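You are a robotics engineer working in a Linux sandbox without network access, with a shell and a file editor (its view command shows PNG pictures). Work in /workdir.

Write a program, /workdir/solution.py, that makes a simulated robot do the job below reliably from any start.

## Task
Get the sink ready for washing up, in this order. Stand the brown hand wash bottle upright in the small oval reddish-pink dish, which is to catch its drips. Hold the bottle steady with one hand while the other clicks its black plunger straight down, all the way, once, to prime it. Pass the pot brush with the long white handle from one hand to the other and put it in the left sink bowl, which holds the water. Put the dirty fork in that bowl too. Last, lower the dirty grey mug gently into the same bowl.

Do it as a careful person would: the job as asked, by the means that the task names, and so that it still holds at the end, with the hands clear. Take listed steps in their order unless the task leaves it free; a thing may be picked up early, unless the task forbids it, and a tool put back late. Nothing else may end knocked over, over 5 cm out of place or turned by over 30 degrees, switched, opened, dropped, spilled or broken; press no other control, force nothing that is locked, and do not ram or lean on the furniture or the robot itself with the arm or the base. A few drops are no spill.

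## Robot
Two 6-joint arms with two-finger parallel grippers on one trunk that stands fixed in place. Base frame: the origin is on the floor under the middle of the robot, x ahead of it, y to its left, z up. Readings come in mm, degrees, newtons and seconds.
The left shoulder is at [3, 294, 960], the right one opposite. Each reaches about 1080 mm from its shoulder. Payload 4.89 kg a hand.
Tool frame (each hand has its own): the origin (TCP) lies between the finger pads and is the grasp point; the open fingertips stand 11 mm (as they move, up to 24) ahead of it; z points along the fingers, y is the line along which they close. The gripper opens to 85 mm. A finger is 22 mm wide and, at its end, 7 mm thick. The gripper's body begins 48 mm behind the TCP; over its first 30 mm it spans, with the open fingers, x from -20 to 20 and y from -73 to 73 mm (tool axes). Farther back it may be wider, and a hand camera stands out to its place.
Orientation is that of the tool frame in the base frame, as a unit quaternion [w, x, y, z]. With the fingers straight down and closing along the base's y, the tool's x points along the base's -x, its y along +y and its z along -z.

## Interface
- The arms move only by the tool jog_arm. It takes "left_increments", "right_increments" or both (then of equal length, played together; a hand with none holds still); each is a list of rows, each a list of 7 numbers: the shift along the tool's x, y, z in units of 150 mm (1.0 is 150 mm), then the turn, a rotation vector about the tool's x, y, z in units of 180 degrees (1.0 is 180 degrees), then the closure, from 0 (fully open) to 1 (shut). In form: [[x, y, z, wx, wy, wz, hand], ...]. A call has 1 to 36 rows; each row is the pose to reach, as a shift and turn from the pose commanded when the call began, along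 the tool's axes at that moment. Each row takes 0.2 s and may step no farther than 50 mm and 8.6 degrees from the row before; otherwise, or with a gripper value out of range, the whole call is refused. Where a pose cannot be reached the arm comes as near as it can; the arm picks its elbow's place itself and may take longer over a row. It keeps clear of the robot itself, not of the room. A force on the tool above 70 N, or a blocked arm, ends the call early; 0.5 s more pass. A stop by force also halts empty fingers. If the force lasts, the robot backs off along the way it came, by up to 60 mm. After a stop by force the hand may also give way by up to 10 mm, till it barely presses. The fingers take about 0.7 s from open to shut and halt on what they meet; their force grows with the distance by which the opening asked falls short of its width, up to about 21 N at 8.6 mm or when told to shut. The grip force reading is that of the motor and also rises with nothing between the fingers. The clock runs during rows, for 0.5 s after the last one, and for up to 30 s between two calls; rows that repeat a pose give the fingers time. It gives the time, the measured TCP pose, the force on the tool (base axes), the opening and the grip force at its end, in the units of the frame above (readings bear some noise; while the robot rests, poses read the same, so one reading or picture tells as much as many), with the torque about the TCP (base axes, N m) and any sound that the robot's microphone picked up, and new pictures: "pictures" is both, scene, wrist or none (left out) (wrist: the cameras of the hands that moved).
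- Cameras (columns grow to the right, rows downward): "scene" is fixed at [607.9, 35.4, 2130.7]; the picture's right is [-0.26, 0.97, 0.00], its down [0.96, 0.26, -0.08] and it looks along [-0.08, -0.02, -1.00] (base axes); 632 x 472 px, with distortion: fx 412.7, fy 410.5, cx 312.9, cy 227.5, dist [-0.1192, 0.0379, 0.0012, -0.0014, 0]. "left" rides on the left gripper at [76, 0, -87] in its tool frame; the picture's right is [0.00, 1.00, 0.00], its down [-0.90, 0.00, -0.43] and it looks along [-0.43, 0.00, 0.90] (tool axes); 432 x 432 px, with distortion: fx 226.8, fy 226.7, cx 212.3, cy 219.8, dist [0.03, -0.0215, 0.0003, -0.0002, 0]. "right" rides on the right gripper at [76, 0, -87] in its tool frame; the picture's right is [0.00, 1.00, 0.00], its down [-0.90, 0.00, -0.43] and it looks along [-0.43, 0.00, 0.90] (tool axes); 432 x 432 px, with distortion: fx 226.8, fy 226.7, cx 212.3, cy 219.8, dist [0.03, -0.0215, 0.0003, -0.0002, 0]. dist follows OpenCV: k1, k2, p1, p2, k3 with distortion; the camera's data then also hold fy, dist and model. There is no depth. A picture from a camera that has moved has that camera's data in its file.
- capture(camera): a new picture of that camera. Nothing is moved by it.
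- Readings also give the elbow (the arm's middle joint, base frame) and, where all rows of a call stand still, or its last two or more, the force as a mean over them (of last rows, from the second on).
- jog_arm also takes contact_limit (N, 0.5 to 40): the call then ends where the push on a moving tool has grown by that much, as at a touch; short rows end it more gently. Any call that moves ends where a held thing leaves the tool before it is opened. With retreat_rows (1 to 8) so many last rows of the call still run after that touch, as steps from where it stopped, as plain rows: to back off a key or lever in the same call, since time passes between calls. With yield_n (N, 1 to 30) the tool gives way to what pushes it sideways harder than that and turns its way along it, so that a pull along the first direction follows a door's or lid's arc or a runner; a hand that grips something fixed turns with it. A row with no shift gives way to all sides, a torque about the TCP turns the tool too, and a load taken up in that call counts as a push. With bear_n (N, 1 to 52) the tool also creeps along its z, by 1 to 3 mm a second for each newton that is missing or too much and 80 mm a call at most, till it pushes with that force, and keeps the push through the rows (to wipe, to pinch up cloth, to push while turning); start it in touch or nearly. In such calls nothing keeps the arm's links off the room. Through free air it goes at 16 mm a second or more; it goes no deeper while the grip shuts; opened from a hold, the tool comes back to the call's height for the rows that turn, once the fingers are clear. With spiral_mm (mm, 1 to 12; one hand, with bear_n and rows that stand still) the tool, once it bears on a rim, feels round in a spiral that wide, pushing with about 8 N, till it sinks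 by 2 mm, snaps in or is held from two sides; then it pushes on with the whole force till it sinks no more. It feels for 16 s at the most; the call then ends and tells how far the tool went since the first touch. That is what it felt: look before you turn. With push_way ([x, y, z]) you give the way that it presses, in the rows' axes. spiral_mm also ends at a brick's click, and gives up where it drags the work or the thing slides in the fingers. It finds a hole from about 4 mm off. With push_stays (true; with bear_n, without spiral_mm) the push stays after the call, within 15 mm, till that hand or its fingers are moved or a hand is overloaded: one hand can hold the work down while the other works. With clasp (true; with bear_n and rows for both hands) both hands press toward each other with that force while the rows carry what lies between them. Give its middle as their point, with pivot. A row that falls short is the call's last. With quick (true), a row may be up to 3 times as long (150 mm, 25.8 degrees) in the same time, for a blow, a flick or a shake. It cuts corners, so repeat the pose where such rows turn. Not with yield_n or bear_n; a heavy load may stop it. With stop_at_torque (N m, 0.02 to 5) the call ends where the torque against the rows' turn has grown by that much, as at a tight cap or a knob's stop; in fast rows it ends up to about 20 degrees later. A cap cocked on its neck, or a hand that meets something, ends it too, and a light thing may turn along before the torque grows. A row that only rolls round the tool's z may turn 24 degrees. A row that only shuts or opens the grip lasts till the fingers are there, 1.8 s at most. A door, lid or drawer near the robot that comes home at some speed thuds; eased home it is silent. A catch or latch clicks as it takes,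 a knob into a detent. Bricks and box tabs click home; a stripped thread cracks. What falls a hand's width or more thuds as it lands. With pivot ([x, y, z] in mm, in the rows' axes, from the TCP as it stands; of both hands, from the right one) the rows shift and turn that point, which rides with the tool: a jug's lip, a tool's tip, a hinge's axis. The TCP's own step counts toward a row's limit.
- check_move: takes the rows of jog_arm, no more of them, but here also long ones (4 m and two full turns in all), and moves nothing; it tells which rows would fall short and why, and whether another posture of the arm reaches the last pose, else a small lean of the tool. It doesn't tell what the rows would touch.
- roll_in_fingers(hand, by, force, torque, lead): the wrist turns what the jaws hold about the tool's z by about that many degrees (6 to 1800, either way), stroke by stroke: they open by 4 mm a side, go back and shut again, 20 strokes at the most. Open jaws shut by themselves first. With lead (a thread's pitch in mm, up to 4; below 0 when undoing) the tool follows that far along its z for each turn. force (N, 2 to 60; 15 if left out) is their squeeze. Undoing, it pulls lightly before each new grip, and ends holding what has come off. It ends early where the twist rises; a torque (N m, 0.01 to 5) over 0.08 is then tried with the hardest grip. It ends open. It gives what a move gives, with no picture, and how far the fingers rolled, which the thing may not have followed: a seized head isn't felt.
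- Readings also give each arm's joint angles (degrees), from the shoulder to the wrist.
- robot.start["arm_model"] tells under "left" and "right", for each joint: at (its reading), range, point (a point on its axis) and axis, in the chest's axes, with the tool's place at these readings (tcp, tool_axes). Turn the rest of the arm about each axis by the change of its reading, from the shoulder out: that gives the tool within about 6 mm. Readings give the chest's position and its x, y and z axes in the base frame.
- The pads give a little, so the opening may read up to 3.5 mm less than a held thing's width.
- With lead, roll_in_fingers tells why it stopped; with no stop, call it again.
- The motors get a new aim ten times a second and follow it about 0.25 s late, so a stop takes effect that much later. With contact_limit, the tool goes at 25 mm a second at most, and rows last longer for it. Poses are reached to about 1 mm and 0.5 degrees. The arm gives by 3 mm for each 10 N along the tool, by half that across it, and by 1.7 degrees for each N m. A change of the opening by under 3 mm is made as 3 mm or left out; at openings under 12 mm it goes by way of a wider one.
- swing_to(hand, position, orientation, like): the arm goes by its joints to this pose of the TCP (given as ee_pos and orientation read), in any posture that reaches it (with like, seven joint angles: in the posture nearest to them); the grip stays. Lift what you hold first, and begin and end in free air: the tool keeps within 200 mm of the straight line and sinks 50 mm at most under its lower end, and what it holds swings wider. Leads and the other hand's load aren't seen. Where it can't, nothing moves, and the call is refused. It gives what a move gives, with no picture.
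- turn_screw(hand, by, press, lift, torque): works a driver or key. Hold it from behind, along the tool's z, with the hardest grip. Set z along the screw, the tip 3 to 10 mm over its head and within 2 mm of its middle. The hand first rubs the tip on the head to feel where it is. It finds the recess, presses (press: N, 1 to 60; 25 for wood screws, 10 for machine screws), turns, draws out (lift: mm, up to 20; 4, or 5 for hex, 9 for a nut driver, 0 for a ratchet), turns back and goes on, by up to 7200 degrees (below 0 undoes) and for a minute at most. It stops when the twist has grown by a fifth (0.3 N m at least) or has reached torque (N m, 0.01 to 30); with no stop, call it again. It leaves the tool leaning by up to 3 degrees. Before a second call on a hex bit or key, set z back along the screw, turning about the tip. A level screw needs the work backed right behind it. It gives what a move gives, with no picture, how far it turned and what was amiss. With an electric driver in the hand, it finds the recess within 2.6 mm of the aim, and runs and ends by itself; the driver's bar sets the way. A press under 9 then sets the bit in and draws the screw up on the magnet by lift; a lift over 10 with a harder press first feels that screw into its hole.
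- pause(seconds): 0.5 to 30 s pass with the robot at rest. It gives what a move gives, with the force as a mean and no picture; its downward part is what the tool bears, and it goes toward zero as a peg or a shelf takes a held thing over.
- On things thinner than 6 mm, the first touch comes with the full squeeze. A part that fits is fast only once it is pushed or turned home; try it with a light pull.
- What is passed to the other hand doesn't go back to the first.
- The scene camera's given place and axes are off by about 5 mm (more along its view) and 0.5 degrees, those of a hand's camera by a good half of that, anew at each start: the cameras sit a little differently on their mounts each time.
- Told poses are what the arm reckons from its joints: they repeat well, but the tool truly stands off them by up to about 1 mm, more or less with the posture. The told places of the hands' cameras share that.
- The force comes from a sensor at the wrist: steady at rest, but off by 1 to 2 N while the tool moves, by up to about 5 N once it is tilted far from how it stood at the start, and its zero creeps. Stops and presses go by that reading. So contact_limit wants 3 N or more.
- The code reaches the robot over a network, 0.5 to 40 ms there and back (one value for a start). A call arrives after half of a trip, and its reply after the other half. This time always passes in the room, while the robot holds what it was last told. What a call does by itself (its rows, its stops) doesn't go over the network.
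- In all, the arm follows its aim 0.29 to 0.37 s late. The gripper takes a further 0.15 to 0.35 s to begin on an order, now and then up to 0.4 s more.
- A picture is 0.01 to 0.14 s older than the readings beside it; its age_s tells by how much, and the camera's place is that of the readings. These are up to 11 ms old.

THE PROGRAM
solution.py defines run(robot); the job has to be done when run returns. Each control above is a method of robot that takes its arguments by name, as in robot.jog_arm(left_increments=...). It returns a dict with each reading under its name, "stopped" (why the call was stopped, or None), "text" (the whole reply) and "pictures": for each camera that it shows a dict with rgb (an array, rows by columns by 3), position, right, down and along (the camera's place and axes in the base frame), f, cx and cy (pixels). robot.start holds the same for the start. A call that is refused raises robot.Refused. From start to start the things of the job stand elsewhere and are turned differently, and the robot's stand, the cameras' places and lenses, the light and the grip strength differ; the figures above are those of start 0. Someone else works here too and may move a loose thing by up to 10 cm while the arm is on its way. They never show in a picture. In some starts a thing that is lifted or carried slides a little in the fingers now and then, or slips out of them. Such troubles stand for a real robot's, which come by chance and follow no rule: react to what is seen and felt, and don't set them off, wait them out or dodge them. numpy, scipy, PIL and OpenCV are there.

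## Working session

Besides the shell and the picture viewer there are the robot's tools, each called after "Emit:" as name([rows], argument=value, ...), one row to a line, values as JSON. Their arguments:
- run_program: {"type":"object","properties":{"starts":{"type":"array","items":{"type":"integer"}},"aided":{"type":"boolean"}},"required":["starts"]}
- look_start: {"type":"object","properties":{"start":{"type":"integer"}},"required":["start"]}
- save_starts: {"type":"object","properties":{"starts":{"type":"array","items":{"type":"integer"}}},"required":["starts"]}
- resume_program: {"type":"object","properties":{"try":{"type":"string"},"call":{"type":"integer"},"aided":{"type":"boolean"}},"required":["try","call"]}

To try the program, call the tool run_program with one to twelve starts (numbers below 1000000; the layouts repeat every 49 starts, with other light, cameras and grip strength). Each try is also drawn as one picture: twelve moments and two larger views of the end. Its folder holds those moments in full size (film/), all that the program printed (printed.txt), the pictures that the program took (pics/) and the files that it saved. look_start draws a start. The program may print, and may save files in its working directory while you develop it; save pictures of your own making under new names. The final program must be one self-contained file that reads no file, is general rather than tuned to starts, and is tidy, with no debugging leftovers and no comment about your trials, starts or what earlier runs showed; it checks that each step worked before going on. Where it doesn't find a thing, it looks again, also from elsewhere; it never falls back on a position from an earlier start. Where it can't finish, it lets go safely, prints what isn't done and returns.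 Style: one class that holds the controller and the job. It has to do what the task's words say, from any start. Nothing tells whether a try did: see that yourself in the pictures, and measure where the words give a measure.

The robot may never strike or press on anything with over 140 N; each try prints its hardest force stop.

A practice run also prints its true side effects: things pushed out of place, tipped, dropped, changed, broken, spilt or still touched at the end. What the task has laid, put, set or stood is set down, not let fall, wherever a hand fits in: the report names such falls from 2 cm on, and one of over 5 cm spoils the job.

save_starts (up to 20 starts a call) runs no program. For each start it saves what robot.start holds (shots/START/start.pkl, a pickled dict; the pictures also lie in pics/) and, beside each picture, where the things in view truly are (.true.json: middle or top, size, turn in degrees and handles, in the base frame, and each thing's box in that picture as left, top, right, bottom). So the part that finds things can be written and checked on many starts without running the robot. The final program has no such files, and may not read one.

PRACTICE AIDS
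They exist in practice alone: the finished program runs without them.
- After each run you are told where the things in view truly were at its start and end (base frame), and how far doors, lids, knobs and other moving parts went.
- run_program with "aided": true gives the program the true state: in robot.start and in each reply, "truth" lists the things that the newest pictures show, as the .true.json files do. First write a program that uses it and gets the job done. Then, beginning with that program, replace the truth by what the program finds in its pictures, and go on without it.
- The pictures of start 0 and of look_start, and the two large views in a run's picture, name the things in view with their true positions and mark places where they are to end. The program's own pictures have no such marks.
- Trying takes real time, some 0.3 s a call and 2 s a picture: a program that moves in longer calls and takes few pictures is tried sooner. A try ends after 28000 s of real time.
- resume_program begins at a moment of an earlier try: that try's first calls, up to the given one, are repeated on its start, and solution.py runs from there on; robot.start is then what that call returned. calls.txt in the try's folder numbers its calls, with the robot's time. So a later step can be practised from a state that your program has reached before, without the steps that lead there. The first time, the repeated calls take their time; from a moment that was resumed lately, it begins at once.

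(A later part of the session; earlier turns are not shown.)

```bash
cd /workdir; cat > tab.py <<'E'
import json,glob,pickle,sys,numpy as np
def things(s):
    d={}
    for c in ('scene','left','right'):
        for t in json.load(open(f'shots/{s}/pics/000_{c}.true.json'))['things']: d[t['name']]=t
    return d
if __name__=='__main__':
  for n in ['hand wash bottle','black hand wash pump','trinket dish','pot brush','left sink bowl','dirty fork','dirty mug']:
    print(n)
    for s in range(40):
        t=things(s).get(n)
        print(s,{k:v for k,v in t.items() if k not in('name','box','moves','axis')} if t else None)
E
python3 tab.py | sed "s/'//g;s/\.0//g"
```

```text
hand wash bottle
0 {centre: [883, 87, 1007], size: [49, 41, 187], yaw: 45, tilt: 0, foot_top_z: [913, 1100]}
1 {centre: [1022, 382, 1007], size: [49, 41, 187], yaw: 124, tilt: 0, foot_top_z: [913, 1100]}
2 {centre: [831, 50, 1007], size: [49, 41, 187], yaw: 129, tilt: 0, foot_top_z: [913, 1100]}
3 {centre: [893, 37, 1007], size: [49, 41, 187], yaw: -49, tilt: 0, foot_top_z: [913, 1100]}
4 {centre: [865, 98, 1007], size: [49, 41, 187], yaw: -71, tilt: 0, foot_top_z: [913, 1100]}
5 {centre: [831, 141, 1007], size: [49, 41, 187], yaw: 86, tilt: 0, foot_top_z: [913, 1100]}
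6 {centre: [819, 98, 1007], size: [49, 41, 187], yaw: -61, tilt: 0, foot_top_z: [913, 1100]}
7 {centre: [952, 136, 1007], size: [49, 41, 187], yaw: -134, tilt: 0, foot_top_z: [913, 1100]}
8 {centre: [972, -65, 1007], size: [49, 41, 187], yaw: 126, tilt: 0, foot_top_z: [913, 1100]}
9 {centre: [871, 37, 1007], size: [49, 41, 187], yaw: 44, tilt: 0, foot_top_z: [913, 1100]}
10 {centre: [1018, -398, 1007], size: [49, 41, 187], yaw: 11, tilt: 0, foot_top_z: [913, 1100]}
11 {centre: [856, 150, 1007], size: [49, 41, 187], yaw: -102, tilt: 0, foot_top_z: [913, 1100]}
12 {centre: [847, -56, 1007], size: [49, 41, 187], yaw: -108, tilt: 0, foot_top_z: [913, 1100]}
13 {centre: [881, 92, 1007], size: [49, 41, 187], yaw: 163, tilt: 0, foot_top_z: [913, 1100]}
14 {centre: [920, 109, 1007], size: [49, 41, 187], yaw: 94, tilt: 0, foot_top_z: [913, 1100]}
15 {centre: [845, 91, 1007], size: [49, 41, 187], yaw: -92, tilt: 0, foot_top_z: [913, 1100]}
16 {centre: [873, 54, 1007], size: [49, 41, 187], yaw: -53, tilt: 0, foot_top_z: [913, 1100]}
17 {centre: [936, 35, 1007], size: [49, 41, 187], yaw: 135, tilt: 0, foot_top_z: [913, 1100]}
18 {centre: [905, 56, 1007], size: [49, 41, 187], yaw: 107, tilt: 0, foot_top_z: [913, 1100]}
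19 {centre: [905, 134, 1007], size: [49, 41, 187], yaw: 110, tilt: 0, foot_top_z: [913, 1100]}
20 {centre: [845, 99, 1007], size: [49, 41, 187], yaw: -156, tilt: 0, foot_top_z: [913, 1100]}
21 {centre: [858, 133, 1007], size: [49, 41, 187], yaw: 174, tilt: 0, foot_top_z: [913, 1100]}
22 {centre: [901, 83, 1007], size: [49, 41, 187], yaw: 161, tilt: 0, foot_top_z: [913, 1100]}
23 {centre: [861, 17, 1007], size: [49, 41, 187], yaw: -99, tilt: 0, foot_top_z: [913, 1100]}
24 {centre: [911, 69, 1007], size: [49, 41, 187], yaw: -23, tilt: 0, foot_top_z: [913, 1100]}
25 {centre: [954, 159, 1007], size: [49, 41, 187], yaw: 14, tilt: 0, foot_top_z: [913, 1100]}
26 {centre: [945, 96, 1007], size: [49, 41, 187], yaw: 5, tilt: 0, foot_top_z: [913, 1100]}
27 {centre: [954, 29, 1007], size: [49, 41, 187], yaw: 48, tilt: 0, foot_top_z: [913, 1100]}
28 {centre: [917, 118, 1007], size: [49, 41, 187], yaw: 167, tilt: 0, foot_top_z: [913, 1100]}
29 {centre: [922, 87, 1007], size: [49, 41, 187], yaw: -75, tilt: 0, foot_top_z: [913, 1100]}
30 {centre: [876, 108, 1007], size: [49, 41, 187], yaw: 8, tilt: 0, foot_top_z: [913, 1100]}
31 {centre: [900, 18, 1007], size: [49, 41, 187], yaw: -66, tilt: 0, foot_top_z: [913, 1100]}
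32 {centre: [865, 42, 1007], size: [49, 41, 187], yaw: -9, tilt: 0, foot_top_z: [913, 1100]}
33 {centre: [871, 42, 1007], size: [49, 41, 187], yaw: -33, tilt: 0, foot_top_z: [913, 1100]}
34 {centre: [891, 137, 1007], size: [49, 41, 187], yaw: 13, tilt: 0, foot_top_z: [913, 1100]}
35 {centre: [908, 139, 1007], size: [49, 41, 187], yaw: -168, tilt: 0, foot_top_z: [913, 1100]}
36 {centre: [918, -120, 1007], size: [49, 41, 187], yaw: -54, tilt: 0, foot_top_z: [913, 1100]}
37 {centre: [932, 136, 1007], size: [49, 41, 187], yaw: -68, tilt: 0, foot_top_z: [913, 1100]}
38 {centre: [958, 26, 1007], size: [49, 41, 187], yaw: 163, tilt: 0, foot_top_z: [913, 1100]}
39 {centre: [911, 102, 1007], size: [49, 41, 187], yaw: 98, tilt: 0, foot_top_z: [913, 1100]}
black hand wash pump
0 {centre: [885, 85, 1122], handles: [[883, 87, 1131]], now: -0, shut_open: [0, 12]}
1 {centre: [1024, 383, 1122], handles: [[1022, 382, 1131]], now: -0, shut_open: [0, 12]}
2 {centre: [833, 51, 1122], handles: [[831, 50, 1131]], now: -0, shut_open: [0, 12]}
3 {centre: [891, 35, 1122], handles: [[893, 37, 1131]], now: -0, shut_open: [0, 12]}
4 {centre: [863, 97, 1122], handles: [[865, 98, 1131]], now: -0, shut_open: [0, 12]}
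5 {centre: [834, 141, 1122], handles: [[831, 141, 1131]], now: -0, shut_open: [0, 12]}
6 {centre: [817, 97, 1122], handles: [[819, 98, 1131]], now: -0, shut_open: [0, 12]}
7 {centre: [950, 138, 1122], handles: [[952, 136, 1131]], now: -0, shut_open: [0, 12]}
8 {centre: [974, -64, 1122], handles: [[972, -65, 1131]], now: -0, shut_open: [0, 12]}
9 {centre: [873, 35, 1122], handles: [[871, 37, 1131]], now: -0, shut_open: [0, 12]}
10 {centre: [1018, -401, 1122], handles: [[1018, -398, 1131]], now: -0, shut_open: [0, 12]}
11 {centre: [854, 150, 1122], handles: [[856, 150, 1131]], now: -0, shut_open: [0, 12]}
12 {centre: [845, -55, 1122], handles: [[847, -56, 1131]], now: -0, shut_open: [0, 12]}
13 {centre: [882, 94, 1122], handles: [[881, 92, 1131]], now: -0, shut_open: [0, 12]}
14 {centre: [923, 109, 1122], handles: [[920, 109, 1131]], now: -0, shut_open: [0, 12]}
15 {centre: [842, 91, 1122], handles: [[845, 91, 1131]], now: -0, shut_open: [0, 12]}
16 {centre: [871, 52, 1122], handles: [[873, 54, 1131]], now: -0, shut_open: [0, 12]}
17 {centre: [938, 37, 1122], handles: [[936, 35, 1131]], now: -0, shut_open: [0, 12]}
18 {centre: [907, 57, 1122], handles: [[905, 56, 1131]], now: -0, shut_open: [0, 12]}
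19 {centre: [907, 135, 1122], handles: [[905, 134, 1131]], now: -0, shut_open: [0, 12]}
20 {centre: [844, 101, 1122], handles: [[845, 99, 1131]], now: -0, shut_open: [0, 12]}
21 {centre: [858, 135, 1122], handles: [[858, 133, 1131]], now: -0, shut_open: [0, 12]}
22 {centre: [902, 85, 1122], handles: [[901, 83, 1131]], now: -0, shut_open: [0, 12]}
23 {centre: [859, 17, 1122], handles: [[861, 17, 1131]], now: -0, shut_open: [0, 12]}
24 {centre: [910, 66, 1122], handles: [[911, 69, 1131]], now: -0, shut_open: [0, 12]}
25 {centre: [955, 156, 1122], handles: [[954, 159, 1131]], now: -0, shut_open: [0, 12]}
26 {centre: [945, 93, 1122], handles: [[945, 96, 1131]], now: -0, shut_open: [0, 12]}
27 {centre: [956, 27, 1122], handles: [[954, 29, 1131]], now: -0, shut_open: [0, 12]}
28 {centre: [918, 120, 1122], handles: [[917, 118, 1131]], now: -0, shut_open: [0, 12]}
29 {centre: [920, 86, 1122], handles: [[922, 87, 1131]], now: -0, shut_open: [0, 12]}
30 {centre: [876, 105, 1122], handles: [[876, 108, 1131]], now: -0, shut_open: [0, 12]}
31 {centre: [898, 17, 1122], handles: [[900, 18, 1131]], now: -0, shut_open: [0, 12]}
32 {centre: [865, 39, 1122], handles: [[865, 42, 1131]], now: -0, shut_open: [0, 12]}
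33 {centre: [870, 40, 1122], handles: [[871, 42, 1131]], now: -0, shut_open: [0, 12]}
34 {centre: [892, 134, 1122], handles: [[891, 137, 1131]], now: -0, shut_open: [0, 12]}
35 {centre: [908, 141, 1122], handles: [[908, 139, 1131]], now: -0, shut_open: [0, 12]}
36 {centre: [916, -121, 1122], handles: [[918, -120, 1131]], now: -0, shut_open: [0, 12]}
37 {centre: [930, 135, 1122], handles: [[932, 136, 1131]], now: -0, shut_open: [0, 12]}
38 {centre: [959, 28, 1122], handles: [[958, 26, 1131]], now: -0, shut_open: [0, 12]}
39 {centre: [914, 102, 1122], handles: [[911, 102, 1131]], now: -0, shut_open: [0, 12]}
trinket dish
0 {centre: [349, 94, 919], size: [110, 80, 18], yaw: -107, tilt: 0, foot_top_z: [910, 928]}
1 {centre: [478, 496, 919], size: [110, 80, 18], yaw: 108, tilt: 0, foot_top_z: [910, 928]}
2 {centre: [293, 152, 919], size: [110, 80, 18], yaw: 88, tilt: 0, foot_top_z: [910, 928]}
3 {centre: [401, 319, 919], size: [110, 80, 18], yaw: 18, tilt: 0, foot_top_z: [910, 928]}
4 {centre: [375, 423, 919], size: [110, 80, 18], yaw: -124, tilt: 0, foot_top_z: [910, 928]}
5 {centre: [346, 378, 919], size: [110, 80, 18], yaw: -31, tilt: 0, foot_top_z: [910, 928]}
6 {centre: [303, 279, 919], size: [110, 80, 18], yaw: 80, tilt: 0, foot_top_z: [910, 928]}
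7 {centre: [425, 258, 919], size: [110, 80, 18], yaw: -114, tilt: 0, foot_top_z: [910, 928]}
8 {centre: [432, 108, 919], size: [110, 80, 18], yaw: -49, tilt: 0, foot_top_z: [910, 928]}
9 {centre: [328, 208, 919], size: [110, 80, 18], yaw: -2, tilt: 0, foot_top_z: [910, 928]}
10 {centre: [519, -195, 919], size: [110, 80, 18], yaw: -88, tilt: 0, foot_top_z: [910, 928]}
11 {centre: [303, 324, 919], size: [110, 80, 18], yaw: -94, tilt: 0, foot_top_z: [910, 928]}
12 {centre: [319, 60, 919], size: [110, 80, 18], yaw: -161, tilt: 0, foot_top_z: [910, 928]}
13 {centre: [383, 202, 919], size: [110, 80, 18], yaw: 76, tilt: 0, foot_top_z: [910, 928]}
14 {centre: [434, 374, 919], size: [110, 80, 18], yaw: -110, tilt: 0, foot_top_z: [910, 928]}
15 {centre: [332, 310, 919], size: [110, 80, 18], yaw: -98, tilt: 0, foot_top_z: [910, 928]}
16 {centre: [299, 242, 919], size: [110, 80, 18], yaw: 7, tilt: 0, foot_top_z: [910, 928]}
17 {centre: [396, 33, 919], size: [110, 80, 18], yaw: -107, tilt: 0, foot_top_z: [910, 928]}
18 {centre: [424, 227, 919], size: [110, 80, 18], yaw: 28, tilt: 0, foot_top_z: [910, 928]}
19 {centre: [389, 411, 919], size: [110, 80, 18], yaw: -47, tilt: 0, foot_top_z: [910, 928]}
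20 {centre: [347, 310, 919], size: [110, 80, 18], yaw: -55, tilt: 0, foot_top_z: [910, 928]}
21 {centre: [311, 365, 919], size: [110, 80, 18], yaw: -176, tilt: 0, foot_top_z: [910, 928]}
22 {centre: [374, 193, 919], size: [110, 80, 18], yaw: -58, tilt: 0, foot_top_z: [910, 928]}
23 {centre: [340, 218, 919], size: [110, 80, 18], yaw: 96, tilt: 0, foot_top_z: [910, 928]}
24 {centre: [397, 299, 919], size: [110, 80, 18], yaw: 31, tilt: 0, foot_top_z: [910, 928]}
25 {centre: [427, 320, 919], size: [110, 80, 18], yaw: -112, tilt: 0, foot_top_z: [910, 928]}
26 {centre: [437, 273, 919], size: [110, 80, 18], yaw: 39, tilt: 0, foot_top_z: [910, 928]}
27 {centre: [444, 205, 919], size: [110, 80, 18], yaw: 20, tilt: 0, foot_top_z: [910, 928]}
28 {centre: [389, 498, 919], size: [110, 80, 18], yaw: 156, tilt: 0, foot_top_z: [910, 928]}
29 {centre: [394, 174, 919], size: [110, 80, 18], yaw: 81, tilt: 0, foot_top_z: [910, 928]}
30 {centre: [382, 305, 919], size: [110, 80, 18], yaw: -130, tilt: 0, foot_top_z: [910, 928]}
31 {centre: [347, 220, 919], size: [110, 80, 18], yaw: -86, tilt: 0, foot_top_z: [910, 928]}
32 {centre: [355, 181, 919], size: [110, 80, 18], yaw: 63, tilt: 0, foot_top_z: [910, 928]}
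33 {centre: [392, 204, 919], size: [110, 80, 18], yaw: 63, tilt: 0, foot_top_z: [910, 928]}
34 {centre: [392, 266, 919], size: [110, 80, 18], yaw: -33, tilt: 0, foot_top_z: [910, 928]}
35 {centre: [349, 215, 919], size: [110, 80, 18], yaw: -78, tilt: 0, foot_top_z: [910, 928]}
36 {centre: [395, 5, 919], size: [110, 80, 18], yaw: 134, tilt: 0, foot_top_z: [910, 928]}
37 {centre: [420, 345, 919], size: [110, 80, 18], yaw: -154, tilt: 0, foot_top_z: [910, 928]}
38 {centre: [402, 177, 919], size: [110, 80, 18], yaw: -73, tilt: 0, foot_top_z: [910, 928]}
39 {centre: [405, 227, 919], size: [110, 80, 18], yaw: 174, tilt: 0, foot_top_z: [910, 928]}
pot brush
0 {centre: [639, -572, 770], size: [219, 65, 44], yaw: 12, tilt: 11, foot_top_z: [740, 800]}
1 {centre: [739, -272, 770], size: [219, 65, 44], yaw: 12, tilt: 11, foot_top_z: [740, 800]}
2 {centre: [589, -622, 770], size: [219, 65, 44], yaw: 12, tilt: 11, foot_top_z: [740, 800]}
3 {centre: [639, -622, 770], size: [219, 65, 44], yaw: 12, tilt: 11, foot_top_z: [740, 800]}
4 {centre: [639, -572, 770], size: [219, 65, 44], yaw: 12, tilt: 11, foot_top_z: [740, 800]}
5 {centre: [589, -522, 770], size: [219, 65, 44], yaw: 12, tilt: 11, foot_top_z: [740, 800]}
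6 {centre: [589, -572, 770], size: [219, 65, 44], yaw: 12, tilt: 11, foot_top_z: [740, 800]}
7 {centre: [689, -522, 770], size: [219, 65, 44], yaw: 12, tilt: 11, foot_top_z: [740, 800]}
8 {centre: [689, -722, 770], size: [219, 65, 44], yaw: 12, tilt: 11, foot_top_z: [740, 800]}
9 {centre: [589, -622, 770], size: [219, 65, 44], yaw: 12, tilt: 11, foot_top_z: [740, 800]}
10 {centre: [739, -1072, 770], size: [219, 65, 44], yaw: 12, tilt: 11, foot_top_z: [740, 800]}
11 {centre: [589, -522, 770], size: [219, 65, 44], yaw: 12, tilt: 11, foot_top_z: [740, 800]}
12 {centre: [589, -722, 770], size: [219, 65, 44], yaw: 12, tilt: 11, foot_top_z: [740, 800]}
13 {centre: [639, -572, 770], size: [219, 65, 44], yaw: 12, tilt: 11, foot_top_z: [740, 800]}
14 {centre: [689, -572, 770], size: [219, 65, 44], yaw: 12, tilt: 11, foot_top_z: [740, 800]}
15 {centre: [589, -572, 770], size: [219, 65, 44], yaw: 12, tilt: 11, foot_top_z: [740, 800]}
16 {centre: [589, -622, 770], size: [219, 65, 44], yaw: 12, tilt: 11, foot_top_z: [740, 800]}
17 {centre: [689, -622, 770], size: [219, 65, 44], yaw: 12, tilt: 11, foot_top_z: [740, 800]}
18 {centre: [689, -622, 770], size: [219, 65, 44], yaw: 12, tilt: 11, foot_top_z: [740, 800]}
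19 {centre: [639, -522, 770], size: [219, 65, 44], yaw: 12, tilt: 11, foot_top_z: [740, 800]}
20 {centre: [589, -572, 770], size: [219, 65, 44], yaw: 12, tilt: 11, foot_top_z: [740, 800]}
21 {centre: [589, -522, 770], size: [219, 65, 44], yaw: 12, tilt: 11, foot_top_z: [740, 800]}
22 {centre: [639, -572, 770], size: [219, 65, 44], yaw: 12, tilt: 11, foot_top_z: [740, 800]}
23 {centre: [589, -622, 770], size: [219, 65, 44], yaw: 12, tilt: 11, foot_top_z: [740, 800]}
24 {centre: [639, -572, 770], size: [219, 65, 44], yaw: 12, tilt: 11, foot_top_z: [740, 800]}
25 {centre: [689, -522, 770], size: [219, 65, 44], yaw: 12, tilt: 11, foot_top_z: [740, 800]}
26 {centre: [689, -572, 770], size: [219, 65, 44], yaw: 12, tilt: 11, foot_top_z: [740, 800]}
27 {centre: [689, -622, 770], size: [219, 65, 44], yaw: 12, tilt: 11, foot_top_z: [740, 800]}
28 {centre: [639, -522, 770], size: [219, 65, 44], yaw: 12, tilt: 11, foot_top_z: [740, 800]}
29 {centre: [689, -572, 770], size: [219, 65, 44], yaw: 12, tilt: 11, foot_top_z: [740, 800]}
30 {centre: [639, -572, 770], size: [219, 65, 44], yaw: 12, tilt: 11, foot_top_z: [740, 800]}
31 {centre: [639, -622, 770], size: [219, 65, 44], yaw: 12, tilt: 11, foot_top_z: [740, 800]}
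32 {centre: [589, -622, 770], size: [219, 65, 44], yaw: 12, tilt: 11, foot_top_z: [740, 800]}
33 {centre: [639, -622, 770], size: [219, 65, 44], yaw: 12, tilt: 11, foot_top_z: [740, 800]}
34 {centre: [639, -522, 770], size: [219, 65, 44], yaw: 12, tilt: 11, foot_top_z: [740, 800]}
35 {centre: [639, -522, 770], size: [219, 65, 44], yaw: 12, tilt: 11, foot_top_z: [740, 800]}
36 {centre: [639, -772, 770], size: [219, 65, 44], yaw: 12, tilt: 11, foot_top_z: [740, 800]}
37 {centre: [689, -522, 770], size: [219, 65, 44], yaw: 12, tilt: 11, foot_top_z: [740, 800]}
38 {centre: [689, -622, 770], size: [219, 65, 44], yaw: 12, tilt: 11, foot_top_z: [740, 800]}
39 {centre: [689, -572, 770], size: [219, 65, 44], yaw: 12, tilt: 11, foot_top_z: [740, 800]}
left sink bowl
0 {top: [638, -95, 751], size: [260, 300], yaw: -90}
1 {top: [738, 205, 751], size: [260, 300], yaw: -90}
2 {top: [588, -145, 751], size: [260, 300], yaw: -90}
3 {top: [638, -145, 751], size: [260, 300], yaw: -90}
4 {top: [638, -95, 751], size: [260, 300], yaw: -90}
5 {top: [588, -45, 751], size: [260, 300], yaw: -90}
6 {top: [588, -95, 751], size: [260, 300], yaw: -90}
7 {top: [688, -45, 751], size: [260, 300], yaw: -90}
8 {top: [688, -245, 751], size: [260, 300], yaw: -90}
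9 {top: [588, -145, 751], size: [260, 300], yaw: -90}
10 {top: [738, -595, 751], size: [260, 300], yaw: -90}
11 {top: [588, -45, 751], size: [260, 300], yaw: -90}
12 {top: [588, -245, 751], size: [260, 300], yaw: -90}
13 {top: [638, -95, 751], size: [260, 300], yaw: -90}
14 {top: [688, -95, 751], size: [260, 300], yaw: -90}
15 {top: [588, -95, 751], size: [260, 300], yaw: -90}
16 {top: [588, -145, 751], size: [260, 300], yaw: -90}
17 {top: [688, -145, 751], size: [260, 300], yaw: -90}
18 {top: [688, -145, 751], size: [260, 300], yaw: -90}
19 {top: [638, -45, 751], size: [260, 300], yaw: -90}
20 {top: [588, -95, 751], size: [260, 300], yaw: -90}
21 {top: [588, -45, 751], size: [260, 300], yaw: -90}
22 {top: [638, -95, 751], size: [260, 300], yaw: -90}
23 {top: [588, -145, 751], size: [260, 300], yaw: -90}
24 {top: [638, -95, 751], size: [260, 300], yaw: -90}
25 {top: [688, -45, 751], size: [260, 300], yaw: -90}
26 {top: [688, -95, 751], size: [260, 300], yaw: -90}
27 {top: [688, -145, 751], size: [260, 300], yaw: -90}
28 {top: [638, -45, 751], size: [260, 300], yaw: -90}
29 {top: [688, -95, 751], size: [260, 300], yaw: -90}
30 {top: [638, -95, 751], size: [260, 300], yaw: -90}
31 {top: [638, -145, 751], size: [260, 300], yaw: -90}
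32 {top: [588, -145, 751], size: [260, 300], yaw: -90}
33 {top: [638, -145, 751], size: [260, 300], yaw: -90}
34 {top: [638, -45, 751], size: [260, 300], yaw: -90}
35 {top: [638, -45, 751], size: [260, 300], yaw: -90}
36 {top: [638, -295, 751], size: [260, 300], yaw: -90}
37 {top: [688, -45, 751], size: [260, 300], yaw: -90}
38 {top: [688, -145, 751], size: [260, 300], yaw: -90}
39 {top: [688, -95, 751], size: [260, 300], yaw: -90}
dirty fork
0 {centre: [368, -297, 921], size: [195, 25, 22], yaw: -84, tilt: 0, foot_top_z: [910, 932], handles: [[365, -270, 917]]}
1 {centre: [472, -209, 921], size: [195, 25, 22], yaw: -91, tilt: 0, foot_top_z: [910, 932], handles: [[472, -182, 917]]}
2 {centre: [286, -364, 921], size: [195, 25, 22], yaw: -76, tilt: 0, foot_top_z: [910, 932], handles: [[279, -338, 917]]}
3 {centre: [350, -400, 921], size: [195, 25, 22], yaw: -90, tilt: 0, foot_top_z: [910, 932], handles: [[350, -373, 917]]}
4 {centre: [354, -380, 921], size: [195, 25, 22], yaw: -87, tilt: 0, foot_top_z: [910, 932], handles: [[352, -353, 917]]}
5 {centre: [317, -509, 921], size: [195, 25, 22], yaw: 94, tilt: 0, foot_top_z: [910, 932], handles: [[319, -536, 917]]}
6 {centre: [277, -141, 921], size: [195, 25, 22], yaw: 93, tilt: 0, foot_top_z: [910, 932], handles: [[279, -168, 917]]}
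7 {centre: [401, -167, 921], size: [195, 25, 22], yaw: -84, tilt: 0, foot_top_z: [910, 932], handles: [[398, -140, 917]]}
8 {centre: [416, -582, 921], size: [195, 25, 22], yaw: -102, tilt: 0, foot_top_z: [910, 932], handles: [[422, -555, 917]]}
9 {centre: [288, -483, 921], size: [195, 25, 22], yaw: 74, tilt: 0, foot_top_z: [910, 932], handles: [[281, -509, 917]]}
10 {centre: [478, -791, 921], size: [195, 25, 22], yaw: -91, tilt: 0, foot_top_z: [910, 932], handles: [[479, -764, 917]]}
11 {centre: [277, -429, 921], size: [195, 25, 22], yaw: 98, tilt: 0, foot_top_z: [910, 932], handles: [[281, -456, 917]]}
12 {centre: [307, -307, 921], size: [195, 25, 22], yaw: -70, tilt: 2, foot_top_z: [909, 933], handles: [[297, -281, 917]]}
13 {centre: [360, -433, 922], size: [195, 25, 22], yaw: -109, tilt: 1, foot_top_z: [909, 935], handles: [[368, -407, 919]]}
14 {centre: [404, -445, 921], size: [195, 25, 22], yaw: 84, tilt: 0, foot_top_z: [910, 932], handles: [[401, -472, 917]]}
15 {centre: [328, -383, 921], size: [195, 25, 22], yaw: 91, tilt: 0, foot_top_z: [910, 932], handles: [[329, -410, 917]]}
16 {centre: [286, -506, 921], size: [195, 25, 22], yaw: -105, tilt: 0, foot_top_z: [910, 932], handles: [[293, -480, 917]]}
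17 {centre: [409, -262, 921], size: [195, 25, 22], yaw: 87, tilt: 0, foot_top_z: [910, 932], handles: [[407, -289, 917]]}
18 {centre: [398, -282, 921], size: [195, 25, 22], yaw: -78, tilt: 0, foot_top_z: [910, 932], handles: [[392, -255, 917]]}
19 {centre: [338, -124, 921], size: [195, 25, 22], yaw: -84, tilt: 0, foot_top_z: [910, 932], handles: [[335, -97, 917]]}
20 {centre: [307, -414, 921], size: [195, 25, 22], yaw: -75, tilt: 0, foot_top_z: [910, 932], handles: [[300, -388, 917]]}
21 {centre: [284, -205, 921], size: [195, 25, 22], yaw: -78, tilt: 0, foot_top_z: [910, 932], handles: [[278, -178, 917]]}
22 {centre: [345, -486, 921], size: [195, 25, 22], yaw: -112, tilt: 0, foot_top_z: [910, 932], handles: [[355, -461, 917]]}
23 {centre: [301, -474, 921], size: [195, 25, 22], yaw: 84, tilt: 0, foot_top_z: [910, 932], handles: [[298, -501, 917]]}
24 {centre: [350, -350, 921], size: [195, 25, 22], yaw: -90, tilt: 0, foot_top_z: [910, 932], handles: [[350, -323, 917]]}
25 {centre: [415, -229, 921], size: [195, 25, 22], yaw: -85, tilt: 0, foot_top_z: [910, 932], handles: [[412, -202, 917]]}
26 {centre: [394, -493, 921], size: [195, 25, 22], yaw: 106, tilt: 0, foot_top_z: [910, 932], handles: [[402, -519, 917]]}
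27 {centre: [392, -491, 921], size: [195, 25, 22], yaw: -68, tilt: 0, foot_top_z: [910, 932], handles: [[382, -466, 917]]}
28 {centre: [339, -464, 921], size: [195, 25, 22], yaw: -101, tilt: 0, foot_top_z: [910, 932], handles: [[344, -437, 917]]}
29 {centre: [401, -220, 921], size: [195, 25, 22], yaw: 93, tilt: 0, foot_top_z: [910, 932], handles: [[403, -247, 917]]}
30 {centre: [332, -454, 921], size: [195, 25, 22], yaw: 104, tilt: 0, foot_top_z: [910, 932], handles: [[339, -481, 917]]}
31 {centre: [324, -383, 921], size: [195, 25, 22], yaw: -84, tilt: 0, foot_top_z: [910, 932], handles: [[321, -356, 917]]}
32 {centre: [297, -326, 921], size: [195, 25, 22], yaw: -77, tilt: 0, foot_top_z: [910, 932], handles: [[291, -299, 917]]}
33 {centre: [356, -429, 921], size: [195, 25, 22], yaw: -109, tilt: 0, foot_top_z: [910, 932], handles: [[365, -403, 917]]}
34 {centre: [362, -230, 921], size: [195, 25, 22], yaw: -102, tilt: 0, foot_top_z: [910, 932], handles: [[367, -203, 917]]}
35 {centre: [350, -300, 921], size: [195, 25, 22], yaw: -90, tilt: 0, foot_top_z: [910, 932], handles: [[350, -273, 917]]}
36 {centre: [366, -446, 921], size: [195, 25, 22], yaw: 93, tilt: 0, foot_top_z: [910, 932], handles: [[367, -473, 917]]}
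37 {centre: [423, -116, 921], size: [195, 25, 22], yaw: -85, tilt: 0, foot_top_z: [910, 932], handles: [[420, -89, 917]]}
38 {centre: [400, -400, 921], size: [195, 25, 22], yaw: -90, tilt: 0, foot_top_z: [910, 932], handles: [[400, -373, 917]]}
39 {centre: [401, -370, 921], size: [195, 25, 22], yaw: -68, tilt: 0, foot_top_z: [910, 932], handles: [[391, -345, 917]]}
dirty mug
0 {centre: [369, 418, 957], size: [116, 78, 95], yaw: 45, tilt: 0, foot_top_z: [910, 1005], handles: [[407, 456, 965]]}
1 {centre: [526, 955, 957], size: [116, 78, 95], yaw: 27, tilt: 0, foot_top_z: [910, 1005], handles: [[574, 979, 965]]}
2 {centre: [329, 512, 957], size: [116, 78, 95], yaw: 80, tilt: 0, foot_top_z: [910, 1005], handles: [[338, 564, 965]]}
3 {centre: [431, 572, 957], size: [116, 78, 95], yaw: 92, tilt: 0, foot_top_z: [910, 1005], handles: [[430, 625, 965]]}
4 {centre: [362, 588, 957], size: [116, 78, 95], yaw: 172, tilt: 0, foot_top_z: [910, 1005], handles: [[309, 595, 965]]}
5 {centre: [363, 523, 957], size: [116, 78, 95], yaw: 88, tilt: 0, foot_top_z: [910, 1005], handles: [[364, 576, 965]]}
6 {centre: [326, 567, 957], size: [116, 78, 95], yaw: -135, tilt: 0, foot_top_z: [910, 1005], handles: [[289, 529, 965]]}
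7 {centre: [558, 676, 957], size: [116, 78, 95], yaw: 63, tilt: 0, foot_top_z: [910, 1005], handles: [[583, 723, 965]]}
8 {centre: [486, 499, 957], size: [116, 78, 95], yaw: 168, tilt: 0, foot_top_z: [910, 1005], handles: [[433, 509, 965]]}
9 {centre: [317, 502, 957], size: [116, 78, 95], yaw: 30, tilt: 0, foot_top_z: [910, 1005], handles: [[363, 529, 965]]}
10 {centre: [479, 69, 957], size: [116, 78, 95], yaw: 59, tilt: 0, foot_top_z: [910, 1005], handles: [[507, 115, 965]]}
11 {centre: [466, 662, 957], size: [116, 78, 95], yaw: 60, tilt: 0, foot_top_z: [910, 1005], handles: [[493, 709, 965]]}
12 {centre: [352, 516, 957], size: [116, 78, 95], yaw: 173, tilt: 0, foot_top_z: [910, 1005], handles: [[299, 523, 965]]}
13 {centre: [359, 431, 957], size: [116, 78, 95], yaw: -112, tilt: 0, foot_top_z: [910, 1005], handles: [[340, 381, 965]]}
14 {centre: [439, 635, 957], size: [116, 78, 95], yaw: 66, tilt: 0, foot_top_z: [910, 1005], handles: [[461, 684, 965]]}
15 {centre: [452, 629, 957], size: [116, 78, 95], yaw: -64, tilt: 0, foot_top_z: [910, 1005], handles: [[475, 581, 965]]}
16 {centre: [309, 380, 957], size: [116, 78, 95], yaw: -54, tilt: 0, foot_top_z: [910, 1005], handles: [[340, 337, 965]]}
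17 {centre: [427, 336, 957], size: [116, 78, 95], yaw: 32, tilt: 0, foot_top_z: [910, 1005], handles: [[473, 364, 965]]}
18 {centre: [465, 468, 957], size: [116, 78, 95], yaw: -77, tilt: 0, foot_top_z: [910, 1005], handles: [[477, 416, 965]]}
19 {centre: [532, 611, 957], size: [116, 78, 95], yaw: -2, tilt: 0, foot_top_z: [910, 1005], handles: [[585, 610, 965]]}
20 {centre: [327, 493, 957], size: [116, 78, 95], yaw: -150, tilt: 0, foot_top_z: [910, 1005], handles: [[280, 466, 965]]}
21 {centre: [324, 640, 957], size: [116, 78, 95], yaw: 146, tilt: 0, foot_top_z: [910, 1005], handles: [[280, 669, 965]]}
22 {centre: [365, 597, 957], size: [116, 78, 95], yaw: 10, tilt: 0, foot_top_z: [910, 1005], handles: [[417, 607, 965]]}
23 {centre: [317, 524, 957], size: [116, 78, 95], yaw: 138, tilt: 0, foot_top_z: [910, 1005], handles: [[277, 560, 965]]}
24 {centre: [389, 475, 957], size: [116, 78, 95], yaw: -162, tilt: 0, foot_top_z: [910, 1005], handles: [[338, 459, 965]]}
25 {centre: [437, 525, 957], size: [116, 78, 95], yaw: -100, tilt: 0, foot_top_z: [910, 1005], handles: [[428, 473, 965]]}
26 {centre: [478, 653, 957], size: [116, 78, 95], yaw: 28, tilt: 0, foot_top_z: [910, 1005], handles: [[525, 679, 965]]}
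27 {centre: [413, 391, 957], size: [116, 78, 95], yaw: 84, tilt: 0, foot_top_z: [910, 1005], handles: [[419, 444, 965]]}
28 {centre: [361, 689, 957], size: [116, 78, 95], yaw: 145, tilt: 0, foot_top_z: [910, 1005], handles: [[318, 720, 965]]}
29 {centre: [426, 369, 957], size: [116, 78, 95], yaw: -125, tilt: 0, foot_top_z: [910, 1005], handles: [[395, 325, 965]]}
30 {centre: [453, 595, 957], size: [116, 78, 95], yaw: -160, tilt: 0, foot_top_z: [910, 1005], handles: [[403, 576, 965]]}
31 {centre: [372, 581, 957], size: [116, 78, 95], yaw: -172, tilt: 0, foot_top_z: [910, 1005], handles: [[319, 574, 965]]}
32 {centre: [308, 429, 957], size: [116, 78, 95], yaw: -122, tilt: 0, foot_top_z: [910, 1005], handles: [[279, 383, 965]]}
33 {centre: [381, 486, 957], size: [116, 78, 95], yaw: 141, tilt: 0, foot_top_z: [910, 1005], handles: [[340, 520, 965]]}
34 {centre: [460, 695, 957], size: [116, 78, 95], yaw: 99, tilt: 0, foot_top_z: [910, 1005], handles: [[452, 748, 965]]}
35 {centre: [415, 473, 957], size: [116, 78, 95], yaw: -97, tilt: 0, foot_top_z: [910, 1005], handles: [[409, 420, 965]]}
36 {centre: [551, 396, 957], size: [116, 78, 95], yaw: 2, tilt: 0, foot_top_z: [910, 1005], handles: [[604, 398, 965]]}
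37 {centre: [432, 512, 957], size: [116, 78, 95], yaw: 27, tilt: 0, foot_top_z: [910, 1005], handles: [[480, 536, 965]]}
38 {centre: [398, 538, 957], size: [116, 78, 95], yaw: 90, tilt: 0, foot_top_z: [910, 1005], handles: [[398, 591, 965]]}
39 {centre: [456, 377, 957], size: [116, 78, 95], yaw: -63, tilt: 0, foot_top_z: [910, 1005], handles: [[481, 329, 965]]}
```

```bash
cd /workdir; cat > tab2.py <<'E'
from tab import *
for s in range(60):
    t=things(s); st=pickle.load(open(f'shots/{s}/start.pkl','rb'))
    b=np.array(t['left sink bowl']['top'][:2])
    f=lambda n:(np.array(t[n]['centre'][:2])-b).astype(int).tolist()+[int(t[n]['yaw'])] if n in t else None
    p=st['pictures']['scene']
    print(s,b.astype(int),'bot',f('hand wash bottle'),'dish',f('trinket dish'),'fork',f('dirty fork'),'mug',f('dirty mug'),'br',f('pot brush'),'cam',p['position'].round(),p['f'],p['rgb'].shape[:2],st['pictures']['left']['f'],st['pictures']['left']['rgb'].shape[0])
E
python3 tab2.py; python3 -c "
import pickle
for s in (0,1,2,3,10,12,49,50):
    st=pickle.load(open(f'shots/{s}/start.pkl','rb'))
    print(s,st['left_ee_pos'],st['right_ee_pos'],st['chest position'],st['left_orientation'],st['pictures']['left']['position'],st['pictures']['left']['along'],st['pictures']['scene']['along'],st['pictures']['scene']['right'])
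"
```

```text
0 [638 -95] bot [245, 182, 45] dish [-289, 189, -107] fork [-270, -202, -84] mug [-269, 513, 45] br [1, -477, 12] cam [ 608.   35. 2131.] 412.7 (472, 632) 226.8 432
1 [738 205] bot [284, 177, 124] dish [-260, 291, 108] fork [-266, -414, -91] mug [-212, 750, 27] br [1, -477, 12] cam [ 740.  395. 2267.] 365.3 (472, 632) 226.8 432
2 [ 588 -145] bot [243, 195, 129] dish [-295, 297, 88] fork [-302, -219, -76] mug [-259, 657, 80] br [1, -477, 12] cam [ 585. -144. 2186.] 329.0 (472, 632) 226.8 432
3 [ 638 -145] bot [255, 182, -49] dish [-237, 464, 18] fork [-288, -255, -90] mug [-207, 717, 92] br [1, -477, 12] cam [ 534.  246. 2209.] 386.2 (472, 632) 226.8 432
4 [638 -95] bot [227, 193, -71] dish [-263, 518, -124] fork [-284, -285, -87] mug [-276, 683, 172] br [1, -477, 12] cam [ 783.   59. 2196.] 458.0 (472, 632) 226.8 432
5 [588 -45] bot [243, 186, 86] dish [-242, 423, -31] fork [-271, -464, 94] mug [-225, 568, 88] br [1, -477, 12] cam [ 560.   53. 2147.] 354.6 (472, 632) 226.8 432
6 [588 -95] bot [231, 193, -61] dish [-285, 374, 80] fork [-311, -46, 93] mug [-262, 662, -135] br [1, -477, 12] cam [ 759.  154. 2162.] 426.5 (472, 632) 226.8 432
7 [688 -45] bot [264, 181, -134] dish [-263, 303, -114] fork [-287, -122, -84] mug [-130, 721, 63] br [1, -477, 12] cam [ 634.    9. 2206.] 309.1 (472, 632) 226.8 432
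8 [ 688 -245] bot [284, 180, 126] dish [-256, 353, -49] fork [-272, -337, -102] mug [-202, 744, 168] br [1, -477, 12] cam [ 729. -239. 2226.] 391.4 (472, 632) 226.8 432
9 [ 588 -145] bot [283, 182, 44] dish [-260, 353, -2] fork [-300, -338, 74] mug [-271, 647, 30] br [1, -477, 12] cam [ 581. -341. 2187.] 321.6 (472, 632) 226.8 432
10 [ 738 -595] bot [280, 197, 11] dish [-219, 400, -88] fork [-260, -196, -91] mug [-259, 664, 59] br [1, -477, 12] cam [ 770. -554. 2286.] 361.7 (472, 632) 226.8 432
11 [588 -45] bot [268, 195, -102] dish [-285, 369, -94] fork [-311, -384, 98] mug [-122, 707, 60] br [1, -477, 12] cam [ 701. -129. 2189.] 367.9 (472, 632) 226.8 432
12 [ 588 -245] bot [259, 189, -108] dish [-269, 305, -161] fork [-281, -62, -70] mug [-236, 761, 173] br [1, -477, 12] cam [ 771. -484. 2166.] 307.6 (472, 632) 226.8 432
13 [638 -95] bot [243, 187, 163] dish [-255, 297, 76] fork [-278, -338, -109] mug [-279, 526, -112] br [1, -477, 12] cam [ 774. -268. 2102.] 352.3 (472, 632) 226.8 432
14 [688 -95] bot [232, 204, 94] dish [-254, 469, -110] fork [-284, -350, 84] mug [-249, 730, 66] br [1, -477, 12] cam [ 738. -342. 2165.] 306.7 (472, 632) 226.8 432
15 [588 -95] bot [257, 186, -92] dish [-256, 405, -98] fork [-260, -288, 91] mug [-136, 724, -64] br [1, -477, 12] cam [ 559. -128. 2209.] 301.1 (472, 632) 226.8 432
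16 [ 588 -145] bot [285, 199, -53] dish [-289, 387, 7] fork [-302, -361, -105] mug [-279, 525, -54] br [1, -477, 12] cam [ 141.  -60. 2139.] 431.7 (472, 632) 226.8 432
17 [ 688 -145] bot [248, 180, 135] dish [-292, 178, -107] fork [-279, -117, 87] mug [-261, 481, 32] br [1, -477, 12] cam [ 604. -306. 2141.] 337.1 (472, 632) 226.8 432
18 [ 688 -145] bot [217, 201, 107] dish [-264, 372, 28] fork [-290, -137, -78] mug [-223, 613, -77] br [1, -477, 12] cam [ 646. -101. 2194.] 308.2 (472, 632) 226.8 432
19 [638 -45] bot [267, 179, 110] dish [-249, 456, -47] fork [-300, -79, -84] mug [-106, 656, -2] br [1, -477, 12] cam [ 661. -276. 2118.] 298.1 (472, 632) 226.8 432
20 [588 -95] bot [257, 194, -156] dish [-241, 405, -55] fork [-281, -319, -75] mug [-261, 588, -150] br [1, -477, 12] cam [ 693.   70. 2138.] 441.8 (472, 632) 226.8 432
21 [588 -45] bot [270, 178, 174] dish [-277, 410, -176] fork [-304, -160, -78] mug [-264, 685, 146] br [1, -477, 12] cam [ 692.  -87. 2185.] 443.5 (472, 632) 226.8 432
22 [638 -95] bot [263, 178, 161] dish [-264, 288, -58] fork [-293, -391, -112] mug [-273, 692, 10] br [1, -477, 12] cam [ 701.  -36. 2201.] 385.7 (472, 632) 226.8 432
23 [ 588 -145] bot [273, 162, -99] dish [-248, 363, 96] fork [-287, -329, 84] mug [-271, 669, 138] br [1, -477, 12] cam [ 652. -283. 2173.] 376.8 (472, 632) 226.8 432
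24 [638 -95] bot [273, 164, -23] dish [-241, 394, 31] fork [-288, -255, -90] mug [-249, 570, -162] br [1, -477, 12] cam [ 681.  -80. 2149.] 355.4 (472, 632) 226.8 432
25 [688 -45] bot [266, 204, 14] dish [-261, 365, -112] fork [-273, -184, -85] mug [-251, 570, -100] br [1, -477, 12] cam [ 596. -214. 2158.] 330.5 (472, 632) 226.8 432
26 [688 -95] bot [257, 191, 5] dish [-251, 368, 39] fork [-294, -398, 106] mug [-210, 748, 28] br [1, -477, 12] cam [ 833. -190. 2178.] 359.8 (472, 632) 226.8 432
27 [ 688 -145] bot [266, 174, 48] dish [-244, 350, 20] fork [-296, -346, -68] mug [-275, 536, 84] br [1, -477, 12] cam [ 590. -494. 2103.] 320.2 (472, 632) 226.8 432
28 [638 -45] bot [279, 163, 167] dish [-249, 543, 156] fork [-299, -419, -101] mug [-277, 734, 145] br [1, -477, 12] cam [ 662.  498. 2167.] 448.8 (472, 632) 226.8 432
29 [688 -95] bot [234, 182, -75] dish [-294, 269, 81] fork [-287, -125, 93] mug [-262, 464, -125] br [1, -477, 12] cam [ 660.  -24. 2128.] 410.6 (472, 632) 226.8 432
30 [638 -95] bot [238, 203, 8] dish [-256, 400, -130] fork [-306, -359, 104] mug [-185, 690, -160] br [1, -477, 12] cam [ 491. -227. 2177.] 299.8 (472, 632) 226.8 432
31 [ 638 -145] bot [262, 163, -66] dish [-291, 365, -86] fork [-314, -238, -84] mug [-266, 726, -172] br [1, -477, 12] cam [ 723. -367. 2168.] 331.8 (472, 632) 226.8 432
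32 [ 588 -145] bot [277, 187, -9] dish [-233, 326, 63] fork [-291, -181, -77] mug [-280, 574, -122] br [1, -477, 12] cam [ 667. -438. 2114.] 308.6 (472, 632) 226.8 432
33 [ 638 -145] bot [233, 187, -33] dish [-246, 349, 63] fork [-282, -284, -109] mug [-257, 631, 141] br [1, -477, 12] cam [8.190e+02 1.000e+00 2.156e+03] 455.9 (472, 632) 226.8 432
34 [638 -45] bot [253, 182, 13] dish [-246, 311, -33] fork [-276, -185, -102] mug [-178, 740, 99] br [1, -477, 12] cam [ 749. -158. 2201.] 324.7 (472, 632) 226.8 432
35 [638 -45] bot [270, 184, -168] dish [-289, 260, -78] fork [-288, -255, -90] mug [-223, 518, -97] br [1, -477, 12] cam [ 614.  -71. 2113.] 347.5 (472, 632) 226.8 432
36 [ 638 -295] bot [280, 175, -54] dish [-243, 300, 134] fork [-272, -151, 93] mug [-87, 691, 2] br [1, -477, 12] cam [ 611.   -8. 2177.] 403.2 (472, 632) 226.8 432
37 [688 -45] bot [244, 181, -68] dish [-268, 390, -154] fork [-265, -71, -85] mug [-256, 557, 27] br [1, -477, 12] cam [ 780.  -47. 2114.] 371.5 (472, 632) 226.8 432
38 [ 688 -145] bot [270, 171, 163] dish [-286, 322, -73] fork [-288, -255, -90] mug [-290, 683, 90] br [1, -477, 12] cam [ 759.  358. 2150.] 424.3 (472, 632) 226.8 432
39 [688 -95] bot [223, 197, 98] dish [-283, 322, 174] fork [-287, -275, -68] mug [-232, 472, -63] br [1, -477, 12] cam [ 634. -328. 2125.] 333.1 (472, 632) 226.8 432
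40 [688 -95] bot [253, 183, -63] dish [-280, 384, 159] fork [-298, -236, 76] mug [-193, 718, 75] br [1, -477, 12] cam [ 734. -309. 2166.] 300.0 (472, 632) 226.8 432
41 [ 638 -145] bot [272, 198, -57] dish [-259, 467, -177] fork [-270, -395, -83] mug [-269, 605, -127] br [1, -477, 12] cam [ 694. -106. 2197.] 382.2 (472, 632) 226.8 432
42 [688 -45] bot [271, 196, 43] dish [-268, 402, 105] fork [-300, -250, -86] mug [-196, 729, 178] br [1, -477, 12] cam [ 632.  232. 2190.] 425.9 (472, 632) 226.8 432
43 [ 638 -145] bot [218, 196, -97] dish [-273, 382, 129] fork [-314, -187, 83] mug [-278, 584, 147] br [1, -477, 12] cam [ 662. -311. 2156.] 315.7 (472, 632) 226.8 432
44 [688 -95] bot [231, 196, 109] dish [-265, 283, 1] fork [-280, -183, 96] mug [-111, 683, -81] br [1, -477, 12] cam [ 725.  278. 2153.] 428.4 (472, 632) 226.8 432
45 [688 -95] bot [272, 186, -85] dish [-278, 316, -65] fork [-310, -267, -81] mug [-196, 745, 88] br [1, -477, 12] cam [ 728. -127. 2197.] 363.8 (472, 632) 226.8 432
46 [ 638 -145] bot [268, -9, -94] dish [-275, 309, 8] fork [-312, -319, -94] mug [-276, 671, 141] br [1, -477, 12] cam [ 752.  247. 2165.] 412.3 (472, 632) 226.8 432
47 [688 -95] bot [247, 195, -124] dish [-298, 410, -91] fork [-280, -335, -90] mug [-253, 703, -61] br [1, -477, 12] cam [ 847.  343. 2126.] 411.0 (472, 632) 226.8 432
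48 [ 638 -145] bot [269, 186, -94] dish [-273, 484, -156] fork [-303, -395, 85] mug [-273, 728, 11] br [1, -477, 12] cam [ 702.   23. 2237.] 337.2 (472, 632) 226.8 432
49 [638 -95] bot [245, 182, 45] dish [-289, 189, -107] fork [-270, -202, -84] mug [-269, 513, 45] br [1, -477, 12] cam [ 631.  317. 2091.] 448.1 (472, 632) 226.8 432
50 [738 205] bot [284, 177, 124] dish [-260, 291, 108] fork [-266, -414, -91] mug [-212, 750, 27] br [1, -477, 12] cam [ 922.  542. 2248.] 430.9 (472, 632) 226.8 432
51 [ 588 -145] bot [243, 195, 129] dish [-295, 297, 88] fork [-302, -219, -76] mug [-259, 657, 80] br [1, -477, 12] cam [ 552. -326. 2148.] 304.3 (472, 632) 226.8 432
52 [ 638 -145] bot [255, 182, -49] dish [-237, 464, 18] fork [-288, -255, -90] mug [-207, 717, 92] br [1, -477, 12] cam [ 725.  139. 2176.] 405.8 (472, 632) 226.8 432
53 [638 -95] bot [227, 193, -71] dish [-263, 518, -124] fork [-284, -285, -87] mug [-276, 683, 172] br [1, -477, 12] cam [ 772. -230. 2134.] 375.3 (472, 632) 226.8 432
54 [588 -45] bot [243, 186, 86] dish [-242, 423, -31] fork [-271, -464, 94] mug [-225, 568, 88] br [1, -477, 12] cam [ 640. -149. 2118.] 370.4 (472, 632) 226.8 432
55 [588 -95] bot [231, 193, -61] dish [-285, 374, 80] fork [-311, -46, 93] mug [-261, 662, -135] br [1, -477, 12] cam [ 647.  316. 2132.] 431.0 (472, 632) 226.8 432
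56 [688 -45] bot [264, 181, -134] dish [-263, 303, -114] fork [-287, -122, -84] mug [-130, 721, 63] br [1, -477, 12] cam [ 490. -206. 2188.] 325.5 (472, 632) 226.8 432
57 [ 688 -245] bot [284, 180, 126] dish [-256, 353, -49] fork [-272, -337, -102] mug [-202, 744, 168] br [1, -477, 12] cam [ 627.  279. 2190.] 364.0 (472, 632) 226.8 432
58 [ 588 -145] bot [283, 182, 44] dish [-260, 353, -2] fork [-300, -338, 74] mug [-271, 647, 30] br [1, -477, 12] cam [ 598.  231. 2168.] 407.2 (472, 632) 226.8 432
59 [ 738 -595] bot [280, 197, 11] dish [-219, 400, -88] fork [-260, -196, -91] mug [-259, 664, 59] br [1, -477, 12] cam [ 688. -591. 2280.] 339.1 (472, 632) 226.8 432
0 [364.0, 133.3, 1313.7] [369.8, -118.1, 1292.7] [-0.2, 0.0, 960.1] [0.0, 0.0, 1.0, 0.0] [ 286.9  133.4 1400.4] [ 4.300e-01 -7.000e-04 -9.029e-01] [-0.0774 -0.0208 -0.9968] [-0.2599  0.9656  0.    ]
1 [381.4, 490.4, 1292.5] [385.2, 44.2, 1292.0] [0.1, 0.0, 960.2] [0.0, 0.0, 1.0, 0.0] [ 305.9  489.9 1379.1] [ 0.4295 -0.     -0.9031] [-0.0928  0.0282 -0.9953] [0.291  0.9567 0.    ]
2 [349.3, 168.1, 1319.2] [370.4, -115.1, 1292.6] [0.1, -0.2, 960.2] [0.0, 0.0, 1.0, 0.0] [ 273.6  168.4 1406.1] [ 4.296e-01  7.000e-04 -9.031e-01] [-0.0928  0.1186 -0.9886] [0.7874 0.6165 0.    ]
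3 [330.7, 203.0, 1351.8] [363.2, -137.5, 1292.4] [0.0, -0.1, 960.1] [-0.001, 0.0, 1.0, 0.001] [ 253.9  203.1 1438.6] [ 4.284e-01 -5.000e-04 -9.036e-01] [-0.0827 -0.1482 -0.9855] [-0.8731  0.4875  0.    ]
10 [383.2, -60.1, 1292.9] [309.5, -359.1, 1358.5] [-0.0, 0.0, 959.9] [0.0, 0.001, 1.0, 0.0] [ 307.5  -59.6 1379.6] [ 0.4313 -0.0013 -0.9022] [-0.1841  0.1086 -0.9769] [0.5082 0.8613 0.    ]
12 [370.2, 115.4, 1324.6] [351.9, -163.1, 1329.6] [-0.1, -0.1, 960.0] [0.0, 0.0, 1.0, 0.0] [ 294.4  115.6 1411.4] [ 0.4303 -0.0011 -0.9027] [-0.1888  0.3023 -0.9343] [0.8481 0.5298 0.    ]
49 [356.7, 152.5, 1367.6] [363.2, -137.2, 1292.0] [0.1, -0.1, 959.9] [0.0, 0.0, 1.0, 0.0] [ 279.8  152.  1454.3] [ 0.4312  0.0012 -0.9022] [-0.1103 -0.3027 -0.9467] [-0.9396  0.3423  0.    ]
50 [324.3, 345.8, 1359.1] [385.9, 39.1, 1292.5] [0.1, -0.0, 960.0] [-0.001, 0.002, 1.0, 0.0] [ 247.4  346.6 1446.1] [ 4.278e-01  4.000e-04 -9.039e-01] [-0.3064 -0.1115 -0.9454] [-0.342   0.9397  0.    ]
```

```bash
cd /workdir; mkdir -p v; cat > mont.py <<'E'
import sys,cv2,numpy as np
def mont(files,out,cols=3,scale=1.0,labels=None):
    ims=[cv2.imread(f) if isinstance(f,str) else f for f in files]
    ims=[cv2.resize(i,None,fx=scale,fy=scale,interpolation=cv2.INTER_AREA if scale<1 else cv2.INTER_CUBIC) for i in ims]
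    h=max(i.shape[0] for i in ims); w=max(i.shape[1] for i in ims)
    rows=(len(ims)+cols-1)//cols
    M=np.zeros((rows*h,cols*w,3),np.uint8)
    for k,i in enumerate(ims):
        y,x=k//cols*h,k%cols*w
        M[y:y+i.shape[0],x:x+i.shape[1]]=i
        l=labels[k] if labels else (files[k][-28:] if isinstance(files[k],str) else str(k))
        cv2.putText(M,str(l),(x+4,y+14),0,0.45,(0,255,255),1)
    cv2.imwrite(out,M)
if __name__=='__main__':
    mont(sys.argv[4:],sys.argv[1],int(sys.argv[2]),float(sys.argv[3]))
E
python3 mont.py v/a.png 3 1 shots/{1,2,3,10,12,36}/pics/000_scene.png
```

```text
(no output)
```

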